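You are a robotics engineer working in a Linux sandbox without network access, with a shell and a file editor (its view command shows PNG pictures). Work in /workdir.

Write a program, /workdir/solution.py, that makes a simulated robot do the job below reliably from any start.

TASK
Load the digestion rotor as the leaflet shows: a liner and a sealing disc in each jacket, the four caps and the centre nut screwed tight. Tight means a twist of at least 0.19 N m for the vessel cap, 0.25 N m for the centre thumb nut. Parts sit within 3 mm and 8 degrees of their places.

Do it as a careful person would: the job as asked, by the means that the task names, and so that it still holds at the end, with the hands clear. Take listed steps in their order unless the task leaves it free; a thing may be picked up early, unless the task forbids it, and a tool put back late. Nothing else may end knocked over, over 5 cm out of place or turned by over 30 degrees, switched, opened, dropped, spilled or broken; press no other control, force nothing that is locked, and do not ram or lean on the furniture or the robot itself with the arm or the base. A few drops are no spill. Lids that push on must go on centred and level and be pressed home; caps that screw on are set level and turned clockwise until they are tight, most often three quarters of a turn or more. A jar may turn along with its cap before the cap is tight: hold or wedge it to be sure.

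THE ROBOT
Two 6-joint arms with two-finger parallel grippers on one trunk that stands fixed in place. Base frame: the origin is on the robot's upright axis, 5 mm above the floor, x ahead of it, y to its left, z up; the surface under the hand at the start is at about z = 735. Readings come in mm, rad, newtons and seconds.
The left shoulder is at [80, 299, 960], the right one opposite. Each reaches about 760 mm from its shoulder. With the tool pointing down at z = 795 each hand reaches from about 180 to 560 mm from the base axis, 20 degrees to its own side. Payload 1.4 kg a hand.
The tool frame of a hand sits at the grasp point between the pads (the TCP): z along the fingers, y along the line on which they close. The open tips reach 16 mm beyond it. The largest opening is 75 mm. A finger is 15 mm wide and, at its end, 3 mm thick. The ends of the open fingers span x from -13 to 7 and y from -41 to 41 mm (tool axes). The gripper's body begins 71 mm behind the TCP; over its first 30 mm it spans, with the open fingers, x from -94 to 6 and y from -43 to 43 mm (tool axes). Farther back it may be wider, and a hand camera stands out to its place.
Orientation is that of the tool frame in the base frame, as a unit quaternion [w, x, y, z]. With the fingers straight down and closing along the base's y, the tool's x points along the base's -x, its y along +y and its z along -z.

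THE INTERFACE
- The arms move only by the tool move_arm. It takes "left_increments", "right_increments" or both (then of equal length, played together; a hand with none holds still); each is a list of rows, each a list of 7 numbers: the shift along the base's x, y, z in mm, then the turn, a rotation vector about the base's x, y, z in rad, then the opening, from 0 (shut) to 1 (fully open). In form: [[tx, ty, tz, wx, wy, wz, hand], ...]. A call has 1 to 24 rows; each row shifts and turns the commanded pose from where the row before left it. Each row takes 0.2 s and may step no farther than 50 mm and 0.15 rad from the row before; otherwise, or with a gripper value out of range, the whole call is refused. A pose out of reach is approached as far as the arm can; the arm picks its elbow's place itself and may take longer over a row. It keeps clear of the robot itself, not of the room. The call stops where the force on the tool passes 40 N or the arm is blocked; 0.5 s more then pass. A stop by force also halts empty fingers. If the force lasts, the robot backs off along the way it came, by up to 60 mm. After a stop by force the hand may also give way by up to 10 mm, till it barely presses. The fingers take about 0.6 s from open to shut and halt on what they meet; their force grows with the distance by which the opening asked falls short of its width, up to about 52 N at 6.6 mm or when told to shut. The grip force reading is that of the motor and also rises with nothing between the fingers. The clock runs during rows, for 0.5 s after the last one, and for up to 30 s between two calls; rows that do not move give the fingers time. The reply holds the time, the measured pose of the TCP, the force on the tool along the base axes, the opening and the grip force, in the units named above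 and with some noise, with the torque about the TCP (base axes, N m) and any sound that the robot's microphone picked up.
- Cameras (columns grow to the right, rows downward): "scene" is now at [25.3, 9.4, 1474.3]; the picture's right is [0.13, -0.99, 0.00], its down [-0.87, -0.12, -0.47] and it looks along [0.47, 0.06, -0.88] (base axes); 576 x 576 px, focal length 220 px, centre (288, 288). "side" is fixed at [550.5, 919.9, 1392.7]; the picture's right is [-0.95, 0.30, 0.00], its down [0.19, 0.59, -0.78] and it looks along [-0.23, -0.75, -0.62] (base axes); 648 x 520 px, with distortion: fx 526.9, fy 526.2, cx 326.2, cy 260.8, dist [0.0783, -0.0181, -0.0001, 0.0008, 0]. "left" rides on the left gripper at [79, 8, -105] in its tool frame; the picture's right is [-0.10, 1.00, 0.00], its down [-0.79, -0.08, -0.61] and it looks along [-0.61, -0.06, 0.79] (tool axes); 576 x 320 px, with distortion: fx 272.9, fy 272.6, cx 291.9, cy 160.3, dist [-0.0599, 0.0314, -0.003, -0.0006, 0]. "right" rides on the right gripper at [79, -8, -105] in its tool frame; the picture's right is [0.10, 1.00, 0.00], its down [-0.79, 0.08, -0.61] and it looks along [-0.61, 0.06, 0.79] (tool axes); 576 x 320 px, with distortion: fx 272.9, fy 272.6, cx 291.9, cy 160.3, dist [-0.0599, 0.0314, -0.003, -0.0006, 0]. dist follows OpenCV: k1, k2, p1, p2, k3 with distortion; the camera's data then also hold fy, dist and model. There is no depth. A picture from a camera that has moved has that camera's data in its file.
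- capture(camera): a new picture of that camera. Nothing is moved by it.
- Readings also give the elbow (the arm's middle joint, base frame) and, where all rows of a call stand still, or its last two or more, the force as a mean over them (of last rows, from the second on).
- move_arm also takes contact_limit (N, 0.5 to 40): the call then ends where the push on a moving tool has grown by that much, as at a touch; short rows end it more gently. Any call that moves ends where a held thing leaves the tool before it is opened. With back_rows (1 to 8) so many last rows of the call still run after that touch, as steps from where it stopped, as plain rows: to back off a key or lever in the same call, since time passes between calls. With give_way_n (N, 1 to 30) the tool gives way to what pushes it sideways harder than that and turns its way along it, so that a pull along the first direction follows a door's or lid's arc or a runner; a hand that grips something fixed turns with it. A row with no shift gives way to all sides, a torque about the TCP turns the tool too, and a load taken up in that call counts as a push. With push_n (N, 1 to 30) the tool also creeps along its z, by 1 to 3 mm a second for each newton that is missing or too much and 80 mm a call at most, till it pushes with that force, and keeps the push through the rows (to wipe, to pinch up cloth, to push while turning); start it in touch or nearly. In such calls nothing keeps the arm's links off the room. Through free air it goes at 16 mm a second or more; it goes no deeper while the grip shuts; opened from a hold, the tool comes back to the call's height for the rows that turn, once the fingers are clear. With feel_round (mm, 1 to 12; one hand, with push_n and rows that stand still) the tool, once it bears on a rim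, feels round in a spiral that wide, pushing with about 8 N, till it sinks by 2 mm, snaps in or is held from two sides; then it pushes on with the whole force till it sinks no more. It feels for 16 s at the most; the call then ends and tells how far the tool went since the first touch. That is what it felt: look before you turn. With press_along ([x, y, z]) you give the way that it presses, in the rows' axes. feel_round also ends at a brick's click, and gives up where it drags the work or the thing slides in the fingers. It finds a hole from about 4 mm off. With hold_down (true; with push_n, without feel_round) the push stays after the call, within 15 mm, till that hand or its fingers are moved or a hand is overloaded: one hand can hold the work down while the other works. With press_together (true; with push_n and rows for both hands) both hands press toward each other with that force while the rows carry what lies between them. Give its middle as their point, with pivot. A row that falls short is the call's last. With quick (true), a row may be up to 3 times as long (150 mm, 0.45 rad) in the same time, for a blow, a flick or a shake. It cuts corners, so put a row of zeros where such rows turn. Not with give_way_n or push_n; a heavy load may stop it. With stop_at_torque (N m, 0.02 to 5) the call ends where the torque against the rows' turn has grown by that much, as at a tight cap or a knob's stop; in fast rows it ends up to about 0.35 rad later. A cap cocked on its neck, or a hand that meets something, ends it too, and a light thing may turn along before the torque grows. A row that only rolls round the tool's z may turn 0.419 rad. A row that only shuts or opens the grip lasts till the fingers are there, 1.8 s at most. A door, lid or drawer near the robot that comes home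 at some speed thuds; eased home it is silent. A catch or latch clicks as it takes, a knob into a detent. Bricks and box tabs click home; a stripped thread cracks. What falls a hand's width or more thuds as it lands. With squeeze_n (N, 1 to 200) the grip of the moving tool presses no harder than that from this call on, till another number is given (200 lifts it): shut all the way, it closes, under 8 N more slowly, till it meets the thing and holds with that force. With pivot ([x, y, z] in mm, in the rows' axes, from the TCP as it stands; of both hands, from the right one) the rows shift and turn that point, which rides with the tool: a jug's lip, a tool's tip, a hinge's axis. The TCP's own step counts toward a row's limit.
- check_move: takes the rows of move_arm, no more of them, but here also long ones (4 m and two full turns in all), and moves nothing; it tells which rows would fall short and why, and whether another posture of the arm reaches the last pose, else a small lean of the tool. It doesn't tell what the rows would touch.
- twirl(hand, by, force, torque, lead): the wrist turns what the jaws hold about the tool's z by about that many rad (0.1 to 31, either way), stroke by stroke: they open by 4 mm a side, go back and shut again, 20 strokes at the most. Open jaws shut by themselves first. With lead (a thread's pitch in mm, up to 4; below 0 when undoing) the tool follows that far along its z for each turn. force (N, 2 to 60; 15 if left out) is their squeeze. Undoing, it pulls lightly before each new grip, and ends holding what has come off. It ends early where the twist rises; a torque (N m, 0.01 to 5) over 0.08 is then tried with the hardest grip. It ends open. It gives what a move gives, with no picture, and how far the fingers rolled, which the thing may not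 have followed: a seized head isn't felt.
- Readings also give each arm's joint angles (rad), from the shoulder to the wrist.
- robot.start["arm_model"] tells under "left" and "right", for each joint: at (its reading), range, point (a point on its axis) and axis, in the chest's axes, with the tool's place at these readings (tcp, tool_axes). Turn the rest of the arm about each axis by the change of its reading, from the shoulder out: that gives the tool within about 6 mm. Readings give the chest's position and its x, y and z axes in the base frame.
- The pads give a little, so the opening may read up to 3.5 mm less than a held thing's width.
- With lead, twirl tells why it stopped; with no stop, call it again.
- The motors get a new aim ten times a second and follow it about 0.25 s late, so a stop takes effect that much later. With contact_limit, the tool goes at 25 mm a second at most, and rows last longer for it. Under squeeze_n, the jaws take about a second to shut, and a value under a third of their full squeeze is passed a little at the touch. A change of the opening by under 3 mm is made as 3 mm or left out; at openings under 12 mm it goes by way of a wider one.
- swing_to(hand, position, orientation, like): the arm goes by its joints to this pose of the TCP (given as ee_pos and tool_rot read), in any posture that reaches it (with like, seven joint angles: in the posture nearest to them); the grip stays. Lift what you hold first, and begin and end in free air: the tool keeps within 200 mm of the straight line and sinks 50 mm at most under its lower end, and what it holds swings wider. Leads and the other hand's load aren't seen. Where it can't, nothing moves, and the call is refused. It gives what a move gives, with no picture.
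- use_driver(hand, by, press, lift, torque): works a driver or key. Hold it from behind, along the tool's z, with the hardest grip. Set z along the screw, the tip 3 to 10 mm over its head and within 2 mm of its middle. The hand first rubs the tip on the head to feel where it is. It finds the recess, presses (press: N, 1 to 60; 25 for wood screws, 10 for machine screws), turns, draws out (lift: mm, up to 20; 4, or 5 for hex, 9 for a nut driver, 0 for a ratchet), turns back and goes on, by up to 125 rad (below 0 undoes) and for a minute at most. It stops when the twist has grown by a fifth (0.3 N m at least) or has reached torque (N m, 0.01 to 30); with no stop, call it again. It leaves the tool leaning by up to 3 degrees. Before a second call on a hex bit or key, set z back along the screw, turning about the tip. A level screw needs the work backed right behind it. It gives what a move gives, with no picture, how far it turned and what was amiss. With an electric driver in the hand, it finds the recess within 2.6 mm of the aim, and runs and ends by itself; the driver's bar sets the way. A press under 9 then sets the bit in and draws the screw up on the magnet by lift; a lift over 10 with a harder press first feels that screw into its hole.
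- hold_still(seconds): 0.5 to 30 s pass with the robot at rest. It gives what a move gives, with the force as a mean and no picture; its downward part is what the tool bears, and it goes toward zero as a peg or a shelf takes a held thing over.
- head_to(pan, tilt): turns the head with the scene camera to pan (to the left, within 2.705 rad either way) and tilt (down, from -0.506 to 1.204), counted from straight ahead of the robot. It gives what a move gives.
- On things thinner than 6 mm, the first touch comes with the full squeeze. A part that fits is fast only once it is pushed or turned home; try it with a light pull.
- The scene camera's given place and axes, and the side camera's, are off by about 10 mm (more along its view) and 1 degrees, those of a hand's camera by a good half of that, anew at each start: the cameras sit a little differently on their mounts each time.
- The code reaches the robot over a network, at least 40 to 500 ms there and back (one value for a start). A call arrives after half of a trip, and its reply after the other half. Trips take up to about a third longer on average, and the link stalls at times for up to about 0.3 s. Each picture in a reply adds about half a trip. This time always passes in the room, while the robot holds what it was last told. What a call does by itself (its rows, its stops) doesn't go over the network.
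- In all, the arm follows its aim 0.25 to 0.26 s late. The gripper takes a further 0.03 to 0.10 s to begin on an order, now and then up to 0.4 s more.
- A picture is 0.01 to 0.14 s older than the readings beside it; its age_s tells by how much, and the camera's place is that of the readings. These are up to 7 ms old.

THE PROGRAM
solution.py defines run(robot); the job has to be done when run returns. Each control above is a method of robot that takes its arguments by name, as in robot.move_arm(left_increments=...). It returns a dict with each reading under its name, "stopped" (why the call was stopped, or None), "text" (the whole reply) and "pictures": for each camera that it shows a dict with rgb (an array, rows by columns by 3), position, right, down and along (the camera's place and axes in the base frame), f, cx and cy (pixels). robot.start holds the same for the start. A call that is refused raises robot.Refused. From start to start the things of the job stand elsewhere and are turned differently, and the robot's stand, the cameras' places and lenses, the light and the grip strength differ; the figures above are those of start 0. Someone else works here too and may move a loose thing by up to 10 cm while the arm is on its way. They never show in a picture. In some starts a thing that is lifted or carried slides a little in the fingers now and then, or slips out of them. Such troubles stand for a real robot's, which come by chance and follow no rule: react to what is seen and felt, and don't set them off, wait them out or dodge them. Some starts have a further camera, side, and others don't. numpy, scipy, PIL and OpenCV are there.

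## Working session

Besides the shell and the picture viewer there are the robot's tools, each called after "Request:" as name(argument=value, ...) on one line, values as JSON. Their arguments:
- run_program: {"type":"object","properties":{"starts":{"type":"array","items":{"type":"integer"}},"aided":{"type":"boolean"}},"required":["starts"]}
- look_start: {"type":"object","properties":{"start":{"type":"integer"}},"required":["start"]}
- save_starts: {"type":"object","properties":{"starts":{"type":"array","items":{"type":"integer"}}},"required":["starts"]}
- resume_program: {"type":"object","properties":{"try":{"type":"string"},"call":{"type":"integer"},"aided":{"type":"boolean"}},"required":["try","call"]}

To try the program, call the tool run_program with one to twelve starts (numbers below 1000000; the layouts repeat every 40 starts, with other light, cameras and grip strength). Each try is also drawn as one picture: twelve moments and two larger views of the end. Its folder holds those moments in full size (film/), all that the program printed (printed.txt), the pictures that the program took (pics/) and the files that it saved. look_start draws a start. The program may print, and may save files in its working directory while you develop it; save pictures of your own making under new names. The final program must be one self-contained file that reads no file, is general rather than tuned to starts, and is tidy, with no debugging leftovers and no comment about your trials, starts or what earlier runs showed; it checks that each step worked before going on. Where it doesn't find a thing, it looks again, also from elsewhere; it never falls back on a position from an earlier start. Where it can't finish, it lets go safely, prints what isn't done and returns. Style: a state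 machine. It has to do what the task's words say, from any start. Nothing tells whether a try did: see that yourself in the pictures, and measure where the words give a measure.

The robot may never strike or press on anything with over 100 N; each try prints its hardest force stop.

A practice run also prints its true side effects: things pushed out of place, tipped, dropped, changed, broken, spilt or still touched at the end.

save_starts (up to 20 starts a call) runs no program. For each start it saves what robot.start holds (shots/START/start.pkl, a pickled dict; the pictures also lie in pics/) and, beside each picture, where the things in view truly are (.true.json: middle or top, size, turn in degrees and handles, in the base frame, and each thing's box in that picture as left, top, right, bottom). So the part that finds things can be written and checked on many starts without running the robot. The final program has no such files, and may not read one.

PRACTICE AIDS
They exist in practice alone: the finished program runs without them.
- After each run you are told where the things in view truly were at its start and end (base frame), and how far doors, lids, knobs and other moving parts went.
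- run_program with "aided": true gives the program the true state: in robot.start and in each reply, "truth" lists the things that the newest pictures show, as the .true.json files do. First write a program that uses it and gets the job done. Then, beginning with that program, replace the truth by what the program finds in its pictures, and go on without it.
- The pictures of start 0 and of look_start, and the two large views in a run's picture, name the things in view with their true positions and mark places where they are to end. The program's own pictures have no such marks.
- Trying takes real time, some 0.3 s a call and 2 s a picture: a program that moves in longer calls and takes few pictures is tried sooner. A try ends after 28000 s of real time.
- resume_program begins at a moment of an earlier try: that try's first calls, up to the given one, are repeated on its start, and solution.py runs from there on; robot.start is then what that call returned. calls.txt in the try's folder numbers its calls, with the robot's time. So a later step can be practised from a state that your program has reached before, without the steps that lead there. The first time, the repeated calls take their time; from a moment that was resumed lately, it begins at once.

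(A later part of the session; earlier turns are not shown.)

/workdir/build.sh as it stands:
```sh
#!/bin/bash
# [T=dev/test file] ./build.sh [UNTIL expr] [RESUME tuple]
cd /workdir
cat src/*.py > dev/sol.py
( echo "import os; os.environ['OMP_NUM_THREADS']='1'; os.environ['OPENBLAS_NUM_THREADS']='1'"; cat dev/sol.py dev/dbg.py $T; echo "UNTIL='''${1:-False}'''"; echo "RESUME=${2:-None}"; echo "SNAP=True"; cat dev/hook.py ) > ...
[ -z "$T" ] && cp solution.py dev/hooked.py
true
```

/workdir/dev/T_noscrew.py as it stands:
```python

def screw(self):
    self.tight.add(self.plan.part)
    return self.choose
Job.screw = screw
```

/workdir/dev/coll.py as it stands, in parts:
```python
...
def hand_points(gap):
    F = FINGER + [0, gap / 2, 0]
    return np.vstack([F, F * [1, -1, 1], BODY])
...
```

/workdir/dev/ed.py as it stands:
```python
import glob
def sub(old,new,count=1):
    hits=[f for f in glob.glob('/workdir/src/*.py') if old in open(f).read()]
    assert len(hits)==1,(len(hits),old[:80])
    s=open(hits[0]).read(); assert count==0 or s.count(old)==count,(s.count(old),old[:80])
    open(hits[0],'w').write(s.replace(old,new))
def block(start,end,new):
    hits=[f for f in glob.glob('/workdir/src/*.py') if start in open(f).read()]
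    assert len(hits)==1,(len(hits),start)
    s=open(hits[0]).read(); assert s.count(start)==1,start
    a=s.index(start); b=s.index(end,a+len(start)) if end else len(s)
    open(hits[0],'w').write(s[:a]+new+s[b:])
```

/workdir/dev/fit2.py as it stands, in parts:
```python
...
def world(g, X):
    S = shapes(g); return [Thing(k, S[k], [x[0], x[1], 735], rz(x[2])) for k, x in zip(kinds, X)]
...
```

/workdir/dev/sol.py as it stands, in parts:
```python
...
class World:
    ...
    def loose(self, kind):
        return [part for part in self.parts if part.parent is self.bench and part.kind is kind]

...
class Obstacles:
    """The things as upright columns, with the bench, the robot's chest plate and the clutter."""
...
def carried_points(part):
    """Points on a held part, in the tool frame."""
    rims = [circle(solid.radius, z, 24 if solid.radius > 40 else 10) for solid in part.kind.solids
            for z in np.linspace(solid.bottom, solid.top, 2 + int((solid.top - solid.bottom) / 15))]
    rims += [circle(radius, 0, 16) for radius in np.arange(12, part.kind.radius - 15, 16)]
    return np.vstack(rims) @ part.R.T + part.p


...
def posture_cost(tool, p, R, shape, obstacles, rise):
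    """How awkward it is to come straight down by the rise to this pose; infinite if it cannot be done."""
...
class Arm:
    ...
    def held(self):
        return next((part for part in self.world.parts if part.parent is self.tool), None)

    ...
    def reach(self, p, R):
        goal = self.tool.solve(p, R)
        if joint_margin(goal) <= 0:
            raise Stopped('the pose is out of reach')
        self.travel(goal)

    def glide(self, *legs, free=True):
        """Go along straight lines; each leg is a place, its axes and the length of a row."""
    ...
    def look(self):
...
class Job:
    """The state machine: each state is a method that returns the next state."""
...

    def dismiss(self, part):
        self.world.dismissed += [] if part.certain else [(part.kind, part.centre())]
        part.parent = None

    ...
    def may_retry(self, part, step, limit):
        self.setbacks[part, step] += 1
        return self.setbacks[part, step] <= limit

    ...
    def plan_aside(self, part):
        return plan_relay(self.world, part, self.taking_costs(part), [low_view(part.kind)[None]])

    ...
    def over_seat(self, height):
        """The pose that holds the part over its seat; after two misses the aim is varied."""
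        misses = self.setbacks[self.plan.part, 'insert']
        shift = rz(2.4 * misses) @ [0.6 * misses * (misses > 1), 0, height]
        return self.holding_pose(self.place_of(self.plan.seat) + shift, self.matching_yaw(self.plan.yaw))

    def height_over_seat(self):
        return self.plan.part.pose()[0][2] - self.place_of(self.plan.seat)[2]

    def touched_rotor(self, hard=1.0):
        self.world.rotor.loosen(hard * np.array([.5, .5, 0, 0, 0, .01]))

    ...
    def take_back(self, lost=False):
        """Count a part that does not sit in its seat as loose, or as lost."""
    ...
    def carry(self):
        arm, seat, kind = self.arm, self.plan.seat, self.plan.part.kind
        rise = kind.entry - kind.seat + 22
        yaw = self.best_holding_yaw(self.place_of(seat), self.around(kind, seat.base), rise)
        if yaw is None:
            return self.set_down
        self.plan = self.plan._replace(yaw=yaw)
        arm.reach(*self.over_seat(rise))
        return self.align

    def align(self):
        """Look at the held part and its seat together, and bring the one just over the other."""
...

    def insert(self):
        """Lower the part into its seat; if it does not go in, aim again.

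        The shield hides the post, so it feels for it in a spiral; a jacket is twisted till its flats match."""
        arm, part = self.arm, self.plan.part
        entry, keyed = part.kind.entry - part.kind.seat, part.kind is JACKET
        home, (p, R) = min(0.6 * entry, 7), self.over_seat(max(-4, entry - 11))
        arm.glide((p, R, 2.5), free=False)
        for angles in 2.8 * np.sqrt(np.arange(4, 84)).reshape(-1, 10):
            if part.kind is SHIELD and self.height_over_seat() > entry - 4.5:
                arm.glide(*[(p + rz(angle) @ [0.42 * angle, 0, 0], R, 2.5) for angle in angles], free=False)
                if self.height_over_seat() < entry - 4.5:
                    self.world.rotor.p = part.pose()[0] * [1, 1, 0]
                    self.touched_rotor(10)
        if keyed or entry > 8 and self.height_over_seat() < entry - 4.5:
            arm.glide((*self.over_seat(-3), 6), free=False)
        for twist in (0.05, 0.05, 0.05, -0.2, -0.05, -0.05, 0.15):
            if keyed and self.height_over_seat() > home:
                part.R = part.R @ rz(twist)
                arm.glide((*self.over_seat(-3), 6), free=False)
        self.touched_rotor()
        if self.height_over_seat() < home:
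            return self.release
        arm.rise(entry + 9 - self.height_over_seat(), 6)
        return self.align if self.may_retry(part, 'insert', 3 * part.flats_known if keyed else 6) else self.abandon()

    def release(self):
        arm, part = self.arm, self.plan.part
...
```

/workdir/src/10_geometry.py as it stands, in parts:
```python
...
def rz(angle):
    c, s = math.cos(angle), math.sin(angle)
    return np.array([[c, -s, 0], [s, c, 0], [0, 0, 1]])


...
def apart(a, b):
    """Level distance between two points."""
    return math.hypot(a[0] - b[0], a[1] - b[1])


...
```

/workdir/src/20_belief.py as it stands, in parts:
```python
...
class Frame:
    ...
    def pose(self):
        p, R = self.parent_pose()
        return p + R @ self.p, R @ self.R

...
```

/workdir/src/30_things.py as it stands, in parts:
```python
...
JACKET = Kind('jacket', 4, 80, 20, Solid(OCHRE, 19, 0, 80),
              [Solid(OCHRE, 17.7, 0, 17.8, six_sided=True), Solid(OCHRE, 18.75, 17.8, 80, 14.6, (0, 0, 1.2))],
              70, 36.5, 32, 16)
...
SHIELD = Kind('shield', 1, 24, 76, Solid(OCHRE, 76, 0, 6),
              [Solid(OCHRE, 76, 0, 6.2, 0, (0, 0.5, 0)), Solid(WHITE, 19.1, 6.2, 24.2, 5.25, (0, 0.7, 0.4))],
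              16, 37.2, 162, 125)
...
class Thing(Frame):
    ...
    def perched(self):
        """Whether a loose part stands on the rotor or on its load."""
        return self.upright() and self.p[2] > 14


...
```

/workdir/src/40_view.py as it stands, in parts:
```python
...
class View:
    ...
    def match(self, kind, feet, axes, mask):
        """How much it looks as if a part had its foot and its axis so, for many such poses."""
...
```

```bash
cd /workdir && for s in 84 155; do n=$(grep -n "SPIRAL.*align" runs/034_start$s/out.txt | head -1 | cut -d: -f1); sed -n "$((n-15)),$((n+5))p" runs/034_start$s/out.txt | cut -c1-190; echo; done
```

```text
     #57 move r n1 t88 p [446.   21.4 946.5] e [ 0.4  0.5 -1.1] [ 0  2  1 -4  0  0] F [6 5 0] Tz 0.02 gap 37.0
   #58 look right cpu0.1 bench 741.9 rotor [446.5  -7.6] -1.727 s91 j66 l85
      held [1.5 0.1 1.9] lean 0.1 sup 0.92
      truth [451.0, 8.0, 915.0] [ 2.4  9.9 -4.9] yaw -143.0 13.2 tilt 0
== #58 t88 w78 insert shield 0 [448.6  -1.9 907.9] right cost 0.0 tilt 0.40 yaw 0.65 
     #59 move r n7 t90 p [445.2  20.9 943.1] e [-0.2 -0.1 11.5] [  0 -14 -21  24   0  -1] F [ 4  2 10] Tz -0.04 gap 37.0
     #60 move r n10 t92 p [446.6  21.1 945.8] e [ 4.5  2.7 14.3] [  0 -21 -10 -10  -5  -2] F [8 6 5] Tz -0.01 gap 37.0
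     #61 move r n10 t95 p [448.3  24.7 943.2] e [-1.2  0.1 13. ] [  0 -22 -11  18   4   0] F [-4 -5  3] Tz 0.01 gap 37.0
     #62 move r n11 t98 p [447.3  23.6 946.2] e [ 8.9  4.2 14.8] [ -1 -16 -15 -24 -11   2] F [4 4 2] Tz -0.02 gap 37.0
     #63 move r n11 t101 p [450.2  21.2 943.5] e [-2.8  4.8 13.3] [  8 -25  -3   2   7 -12] F [-7 -3  1] Tz -0.04 gap 37.0
     #64 move r n11 t104 p [450.2  28.2 945. ] e [ 5.7 -2.4 14.6] [ -6 -19 -18   8 -14   9] F [5 2 5] Tz 0.1 gap 37.0
     #65 move r n10 t106 p [445.9  24.9 946. ] e [10.5  5.2 14.7] [ -1 -11 -21 -27 -15  -1] F [4 4 2] Tz -0.05 gap 37.0
     #66 move r n11 t109 p [449.2  18.7 943.9] e [-0.8  8.3 13.9] [  8 -24  -3 -14  14 -16] F [-8 -3  1] Tz -0.14 gap 37.0
     #67 move r n10 t112 p [453.3  24.8 943.1] e [-1.4 -1.2 12.7] [ -1 -25  -4  15   1  -2] F [-10  -8   0] Tz 0.02 gap 37.0
     #68 move r n3 t113 p [452.9  23.9 950.5] e [-0.2 -0.7 -0.1] [ 0 -4  6 -3 -2  2] F [-4 -4 -5] Tz 0.02 gap 37.0
SPIRAL [1.8 4.9 0. ] align 10
== #68 t113 w102 align shield 0 [456.2   0.1 912.7] right cost 0.0 tilt 0.40 yaw 0.65 
   #69 look right cpu0.1 bench 741.9 rotor [446.5  -7.6] -1.727 s93 d81 l86
      held [1.5 0.1 1.8] lean 0.4 sup 0.93
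      truth [459.0, 10.0, 920.0] [ 3.2 10.6 -4.8] yaw -143.0 13.2 tilt 1
     #70 move r n2 t114 p [444.9  21.8 945.3] e [ 0.2 -0.7 -2.7] [-1  9 -7  7  0  3] F [6 5 1] Tz 0.06 gap 37.0

      held [-1.3  0.  -1.1] lean 0.3 sup 0.88
      truth [511.0, -122.0, 922.0] [8.4 4.6 1.6] yaw 87.0 -27.5 tilt 0
     #44 move r n1 t87 p [ 505.2 -117.4  959.1] e [-0.7  0.7 -1.8] [ 1  3  0  1  2 -1] F [ 1  1 -3] Tz -0.04 gap 37.0
     #45 move r n1 t88 p [ 505.1 -117.9  958.9] e [-0.6 -0.4 -2. ] [ 0  3  0  3  0 -1] F [ 1  1 -2] Tz -0.02 gap 37.0
== #45 t88 w75 insert shield 0 [ 502.2 -127.6  908.3] right cost 1.3 tilt 0.70 yaw 0.39 
     #46 move r n7 t90 p [ 512.  -113.8  958.1] e [ 5.8  3.5 14.9] [  2 -15 -15 -14   1  -2] F [ 1 -1  6] Tz 0.08 gap 37.0
     #47 move r n10 t93 p [ 511.8 -116.   960.1] e [ 8.6  4.9 17.1] [  1 -16  -9 -39   3  -5] F [4 2 2] Tz -0.06 gap 37.0
     #48 move r n10 t96 p [ 514.6 -113.1  959.9] e [ 5.6 -1.5 16.4] [ -5 -26  -5 -16  -4   3] F [6 1 4] Tz 0.13 gap 37.0
     #49 move r n10 t98 p [ 509.9 -116.3  960.3] e [10.5  2.2 15.7] [ -1 -10 -15 -34 -10  -4] F [5 4 1] Tz -0.15 gap 37.0
     #50 move r n11 t101 p [ 515.4 -118.2  957.7] e [ 1.9  3.6 14.3] [  3 -26   2 -18   5  -8] F [-7 -4  2] Tz 0.06 gap 37.0
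     #51 move r n11 t104 p [ 516.1 -109.7  960.4] e [10.5 -2.6 16.9] [ -7 -15 -16 -23 -17   8] F [5 0 4] Tz 0.09 gap 37.0
     #52 move r n10 t107 p [ 506.8 -116.3  960. ] e [ 9.5  4.  15.4] [  0 -12  -9 -41   0  -7] F [4 3 1] Tz -0.04 gap 37.0
     #53 move r n10 t110 p [ 515.  -124.7  957.6] e [ 4.6  3.  14.5] [  0 -23   2 -30   4 -13] F [-9 -3  0] Tz 0.05 gap 37.0
     #54 move r n10 t112 p [ 522.2 -115.   959.1] e [ 6.7 -3.2 15.3] [ -8 -23  -4 -20  -7   9] F [-3 -3  3] Tz 0.1 gap 37.0
     #55 move r n3 t114 p [ 523.1 -117.   961.8] e [ 1.  -1.8 -4.5] [ -3   6   9 -13  -2   2] F [ 2  0 -4] Tz 0.0 gap 37.0
SPIRAL [ 0.6 -3.9  0. ] align 10
== #55 t114 w103 align shield 0 [ 522.4 -128.2  909.6] right cost 1.3 tilt 0.70 yaw 0.39 
   #56 look right cpu0.1 bench 743.4 rotor [ 502.3 -123. ] -1.766 s84 j95 l100 l80
      held [-1.3 -0.  -1.1] lean 2.6 sup 0.84
      truth [531.0, -123.0, 924.0] [8.7 4.  2.2] yaw 87.0 -27.0 tilt 3
     #57 move r n4 t116 p [ 504.6 -116.9  959.3] e [ 0.1 -0.6 -1.8] [ 0  1  5 -6 -4 -2] F [6 1 0] Tz 0.06 gap 37.0
```

```bash
cd /workdir/dev && cat > e64.py <<'EOF'
from ed import *
sub("shift = rz(2.4 * misses) @ [0.6 * misses * (misses > 1), 0, height]","shift = rz(2.4 * misses) @ [1.5 * math.sqrt(max(0, misses - 1)), 0, height]")
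sub("after two misses the aim is varied.","after two misses the aim is varied in a spiral.")
sub('''        self.plan = self.plan._replace(yaw=yaw)
        arm.reach(*self.over_seat(rise))
''','''        self.plan = self.plan._replace(yaw=yaw)
        if kind is SHIELD:
            self.look_past(*self.over_seat(rise))
        arm.reach(*self.over_seat(rise))
''')
sub('''    def dismiss(self, part):''','''    def look_past(self, p, R):
        """Look at the rotor from beside this pose, at which the held shield would hide it."""
        arm, obstacles = self.arm, Obstacles(self.world)
        places, shape = (p + 120 * R[:, 1], p - 120 * R[:, 1]), np.vstack([hand_points(arm.tool.gap), carried_points(arm.held())])
        costs = [posture_cost(arm.tool, place, R, shape, obstacles, 0) + 0.02 * apart(place, arm.tool.pose()[0]) for place in places]
        if min(costs) < math.inf:
            arm.reach(places[np.argmin(costs)], R)
            arm.look()

    def dismiss(self, part):''')
block('''    def insert(self):''','''        if keyed or entry > 8''','''    def insert(self):
        """Lower the part into its seat; if it does not go in, aim again. A jacket is twisted till its flats match."""
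        arm, part = self.arm, self.plan.part
        entry, keyed = part.kind.entry - part.kind.seat, part.kind is JACKET
        home, tries = min(0.6 * entry, 7), 3 * part.flats_known if keyed else 30 if part.kind is SHIELD else 6
        arm.glide((*self.over_seat(max(-4, entry - 11)), 2.5), free=False)
''')
sub('''        if self.height_over_seat() < home:
            return self.release
''','''        if self.height_over_seat() < home:
            if part.kind is SHIELD:
                self.world.rotor.p = part.pose()[0] * [1, 1, 0]
                self.touched_rotor(10)
            return self.release
''')
sub("self.may_retry(part, 'insert', 3 * part.flats_known if keyed else 6)","self.may_retry(part, 'insert', tries)")
EOF
python e64.py
cat > T_shield.py <<'EOF'

_open = Job.open_seats
def _open2(self, kind): return _open(self, kind) if kind is SHIELD else []
Job.open_seats = _open2
_cnt = [0]
_ps = Job.plan_step
def plan_step(self, kind):
    parts = self.world.loose(kind) if kind else []
    if parts and parts[0].perched() and self.plan_aside(parts[0]).cost < math.inf: return self.plan_aside(parts[0])
    return _ps(self, kind)
Job.plan_step = plan_step
_ins = Job.insert
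def insert(self):
    r = _ins(self); print('INSERT', r.__name__, self.world.rotor.p)
    return r
Job.insert = insert
_chk = Job.check
def check(self):
    r = _chk(self); _cnt[0] += 1
    if _cnt[0] < 5:
        self.take_back(); self.failed.clear()
    return r
Job.check = check
EOF
cd .. && T="dev/T_shield.py" ./build.sh "spy.n>260"
```

```text
(no output)
```

Request:
run_program(starts=[84,155,37], aided=true)

```text
start 84: the program ran to its end; ended at 294 s after 220 calls; force stops 0; side effects: none; picture: runs/035_start84/film.png
truly, at the start (base frame, mm): pressure jacket middle [303.0, 433.0, 779.0], turned 6.0 degrees; sample liner middle [522.0, 442.0, 775.0], turned -99.0 degrees; sealing disc middle [458.0, 168.0, 748.0], turned -117.0 degrees; pressure jacket middle [417.0, 413.0, 779.0], turned 76.0 degrees; sample liner middle [342.0, 265.0, 775.0], turned -74.0 degrees; sealing disc middle [399.0, 226.0, 748.0], turned 78.0 degrees; pressure jacket middle [273.0, 238.0, 779.0], turned -72.0 degrees; sample liner middle [299.0, 333.0, 775.0], turned -150.0 degrees; sealing disc middle [385.0, -189.0, 748.0], turned 31.0 degrees; pressure jacket middle [619.0, 225.0, 779.0], turned -70.0 degrees; sample liner middle [609.0, 63.0, 775.0], turned -89.0 degrees; sealing disc middle [267.0, -294.0, 748.0], turned -2.0 degrees; rotor shield middle [513.0, -255.0, 751.0], turned -173.0 degrees; vessel cap middle [539.0, -409.0, 758.0], turned -165.0 degrees; vessel cap middle [300.0, -162.0, 758.0], turned -166.0 degrees; vessel cap middle [428.0, -457.0, 758.0], turned -91.0 degrees
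truly, at the end (base frame, mm): pressure jacket middle [303.0, 433.0, 779.0], turned 6.0 degrees; sample liner middle [522.0, 442.0, 775.0], turned -99.0 degrees; sealing disc middle [458.0, 168.0, 748.0], turned -117.0 degrees; pressure jacket middle [417.0, 413.0, 779.0], turned 76.0 degrees; sample liner middle [342.0, 265.0, 775.0], turned -74.0 degrees; sealing disc middle [399.0, 226.0, 748.0], turned 78.0 degrees; pressure jacket middle [273.0, 238.0, 779.0], turned -72.0 degrees; sample liner middle [299.0, 333.0, 775.0], turned -150.0 degrees; sealing disc middle [385.0, -189.0, 748.0], turned 31.0 degrees; pressure jacket middle [619.0, 225.0, 779.0], turned -70.0 degrees; sample liner middle [609.0, 63.0, 775.0], turned -89.0 degrees; sealing disc middle [267.0, -294.0, 748.0], turned -2.0 degrees; rotor shield middle [449.0, 2.0, 876.0], turned -145.0 degrees; vessel cap middle [539.0, -409.0, 758.0], turned -165.0 degrees; vessel cap middle [300.0, -162.0, 758.0], turned -166.0 degrees; vessel cap middle [428.0, -457.0, 758.0], turned -91.0 degrees
t294 w262 n220 [0, 0, 0, 0, 1, 0] 0 survey1 search2 choose12 approa10 grasp10 carry5 align5 insert5 releas5 check5 set_do4 recove1 finish1 report1

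start 155: the program ran to its end; ended at 308 s after 218 calls; force stops 0; side effects: none; picture: runs/035_start155/film.png
truly, at the start (base frame, mm): pressure jacket middle [638.0, 123.0, 788.0], turned -59.0 degrees; sample liner middle [560.0, 138.0, 784.0], turned 118.0 degrees; sealing disc middle [346.0, -107.0, 757.0], turned -78.0 degrees; pressure jacket middle [663.0, -90.0, 788.0], turned 151.0 degrees; sample liner middle [491.0, 63.0, 784.0], turned 3.0 degrees; sealing disc middle [622.0, -208.0, 757.0], turned -84.0 degrees; pressure jacket middle [429.0, 198.0, 788.0], turned 136.0 degrees; sample liner middle [683.0, 216.0, 784.0], turned 64.0 degrees; sealing disc middle [411.0, -261.0, 757.0], turned 107.0 degrees; pressure jacket middle [356.0, 237.0, 788.0], turned 27.0 degrees; sample liner middle [371.0, -24.0, 784.0], turned 81.0 degrees; sealing disc middle [350.0, -426.0, 757.0], turned 143.0 degrees; rotor shield middle [619.0, -359.0, 760.0], turned 79.0 degrees; vessel cap middle [487.0, -642.0, 767.0], turned -61.0 degrees; vessel cap middle [523.0, -524.0, 767.0], turned -23.0 degrees; vessel cap middle [349.0, -647.0, 767.0], turned 3.0 degrees
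truly, at the end (base frame, mm): pressure jacket middle [638.0, 123.0, 788.0], turned -59.0 degrees; sample liner middle [560.0, 138.0, 784.0], turned 118.0 degrees; sealing disc middle [346.0, -107.0, 757.0], turned -78.0 degrees; pressure jacket middle [663.0, -90.0, 788.0], turned 151.0 degrees; sample liner middle [491.0, 63.0, 784.0], turned 3.0 degrees; sealing disc middle [622.0, -208.0, 757.0], turned -84.0 degrees; pressure jacket middle [429.0, 198.0, 788.0], turned 136.0 degrees; sample liner middle [683.0, 216.0, 784.0], turned 64.0 degrees; sealing disc middle [411.0, -261.0, 757.0], turned 107.0 degrees; pressure jacket middle [356.0, 237.0, 788.0], turned 27.0 degrees; sample liner middle [371.0, -24.0, 784.0], turned 81.0 degrees; sealing disc middle [350.0, -426.0, 757.0], turned 143.0 degrees; rotor shield middle [509.0, -119.0, 884.0], turned 109.0 degrees; vessel cap middle [487.0, -642.0, 767.0], turned -61.0 degrees; vessel cap middle [523.0, -524.0, 767.0], turned -23.0 degrees; vessel cap middle [349.0, -647.0, 767.0], turned 3.0 degrees
t308 w270 n218 [0, 0, 0, 0, 1, 0] 0 survey1 search1 choose10 approa9 grasp9 carry5 align6 insert6 releas5 check5 set_do4 finish1 report1

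start 37: the program ran to its end; ended at 374 s after 227 calls; force stops 0; side effects: none; picture: runs/035_start37/film.png
truly, at the start (base frame, mm): pressure jacket middle [314.0, 115.0, 785.0], turned -109.0 degrees; sample liner middle [567.0, 393.0, 781.0], turned 113.0 degrees; sealing disc middle [253.0, -192.0, 754.0], turned -106.0 degrees; pressure jacket middle [288.0, 21.0, 785.0], turned 59.0 degrees; sample liner middle [363.0, 206.0, 781.0], turned -142.0 degrees; sealing disc middle [238.0, 201.0, 754.0], turned 177.0 degrees; pressure jacket middle [241.0, 104.0, 785.0], turned -161.0 degrees; sample liner middle [602.0, 256.0, 781.0], turned -83.0 degrees; sealing disc middle [276.0, -116.0, 754.0], turned -68.0 degrees; pressure jacket middle [363.0, 272.0, 785.0], turned -120.0 degrees; sample liner middle [288.0, 259.0, 781.0], turned -148.0 degrees; sealing disc middle [197.0, -190.0, 754.0], turned 63.0 degrees; rotor shield middle [403.0, -249.0, 757.0], turned 3.0 degrees; vessel cap middle [393.0, -388.0, 764.0], turned 0.0 degrees; vessel cap middle [261.0, -504.0, 764.0], turned -59.0 degrees; vessel cap middle [560.0, -223.0, 764.0], turned 91.0 degrees
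truly, at the end (base frame, mm): pressure jacket middle [314.0, 115.0, 785.0], turned -109.0 degrees; sample liner middle [567.0, 393.0, 781.0], turned 113.0 degrees; sealing disc middle [253.0, -192.0, 754.0], turned -106.0 degrees; pressure jacket middle [288.0, 21.0, 785.0], turned 59.0 degrees; sample liner middle [363.0, 206.0, 781.0], turned -142.0 degrees; sealing disc middle [238.0, 201.0, 754.0], turned 177.0 degrees; pressure jacket middle [241.0, 104.0, 785.0], turned -161.0 degrees; sample liner middle [602.0, 256.0, 781.0], turned -83.0 degrees; sealing disc middle [276.0, -116.0, 754.0], turned -68.0 degrees; pressure jacket middle [363.0, 272.0, 785.0], turned -120.0 degrees; sample liner middle [288.0, 259.0, 781.0], turned -148.0 degrees; sealing disc middle [197.0, -190.0, 754.0], turned 63.0 degrees; rotor shield middle [427.0, -50.0, 882.0], turned 32.0 degrees; vessel cap middle [393.0, -388.0, 764.0], turned 0.0 degrees; vessel cap middle [261.0, -504.0, 764.0], turned -59.0 degrees; vessel cap middle [560.0, -223.0, 764.0], turned 91.0 degrees
t374 w313 n227 [0, 0, 0, 0, 1, 0] 0 survey1 search1 choose10 approa9 grasp9 carry5 align5 insert5 releas5 check5 set_do4 finish1 report1
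```

```bash
cd /workdir && rm -rf runs/00* runs/01* runs/02* && T="dev/T_drop.py dev/T_noscrew.py" ./build.sh "len(self.tight)==4 or spy.n>1300"
```

```text
(no output)
```

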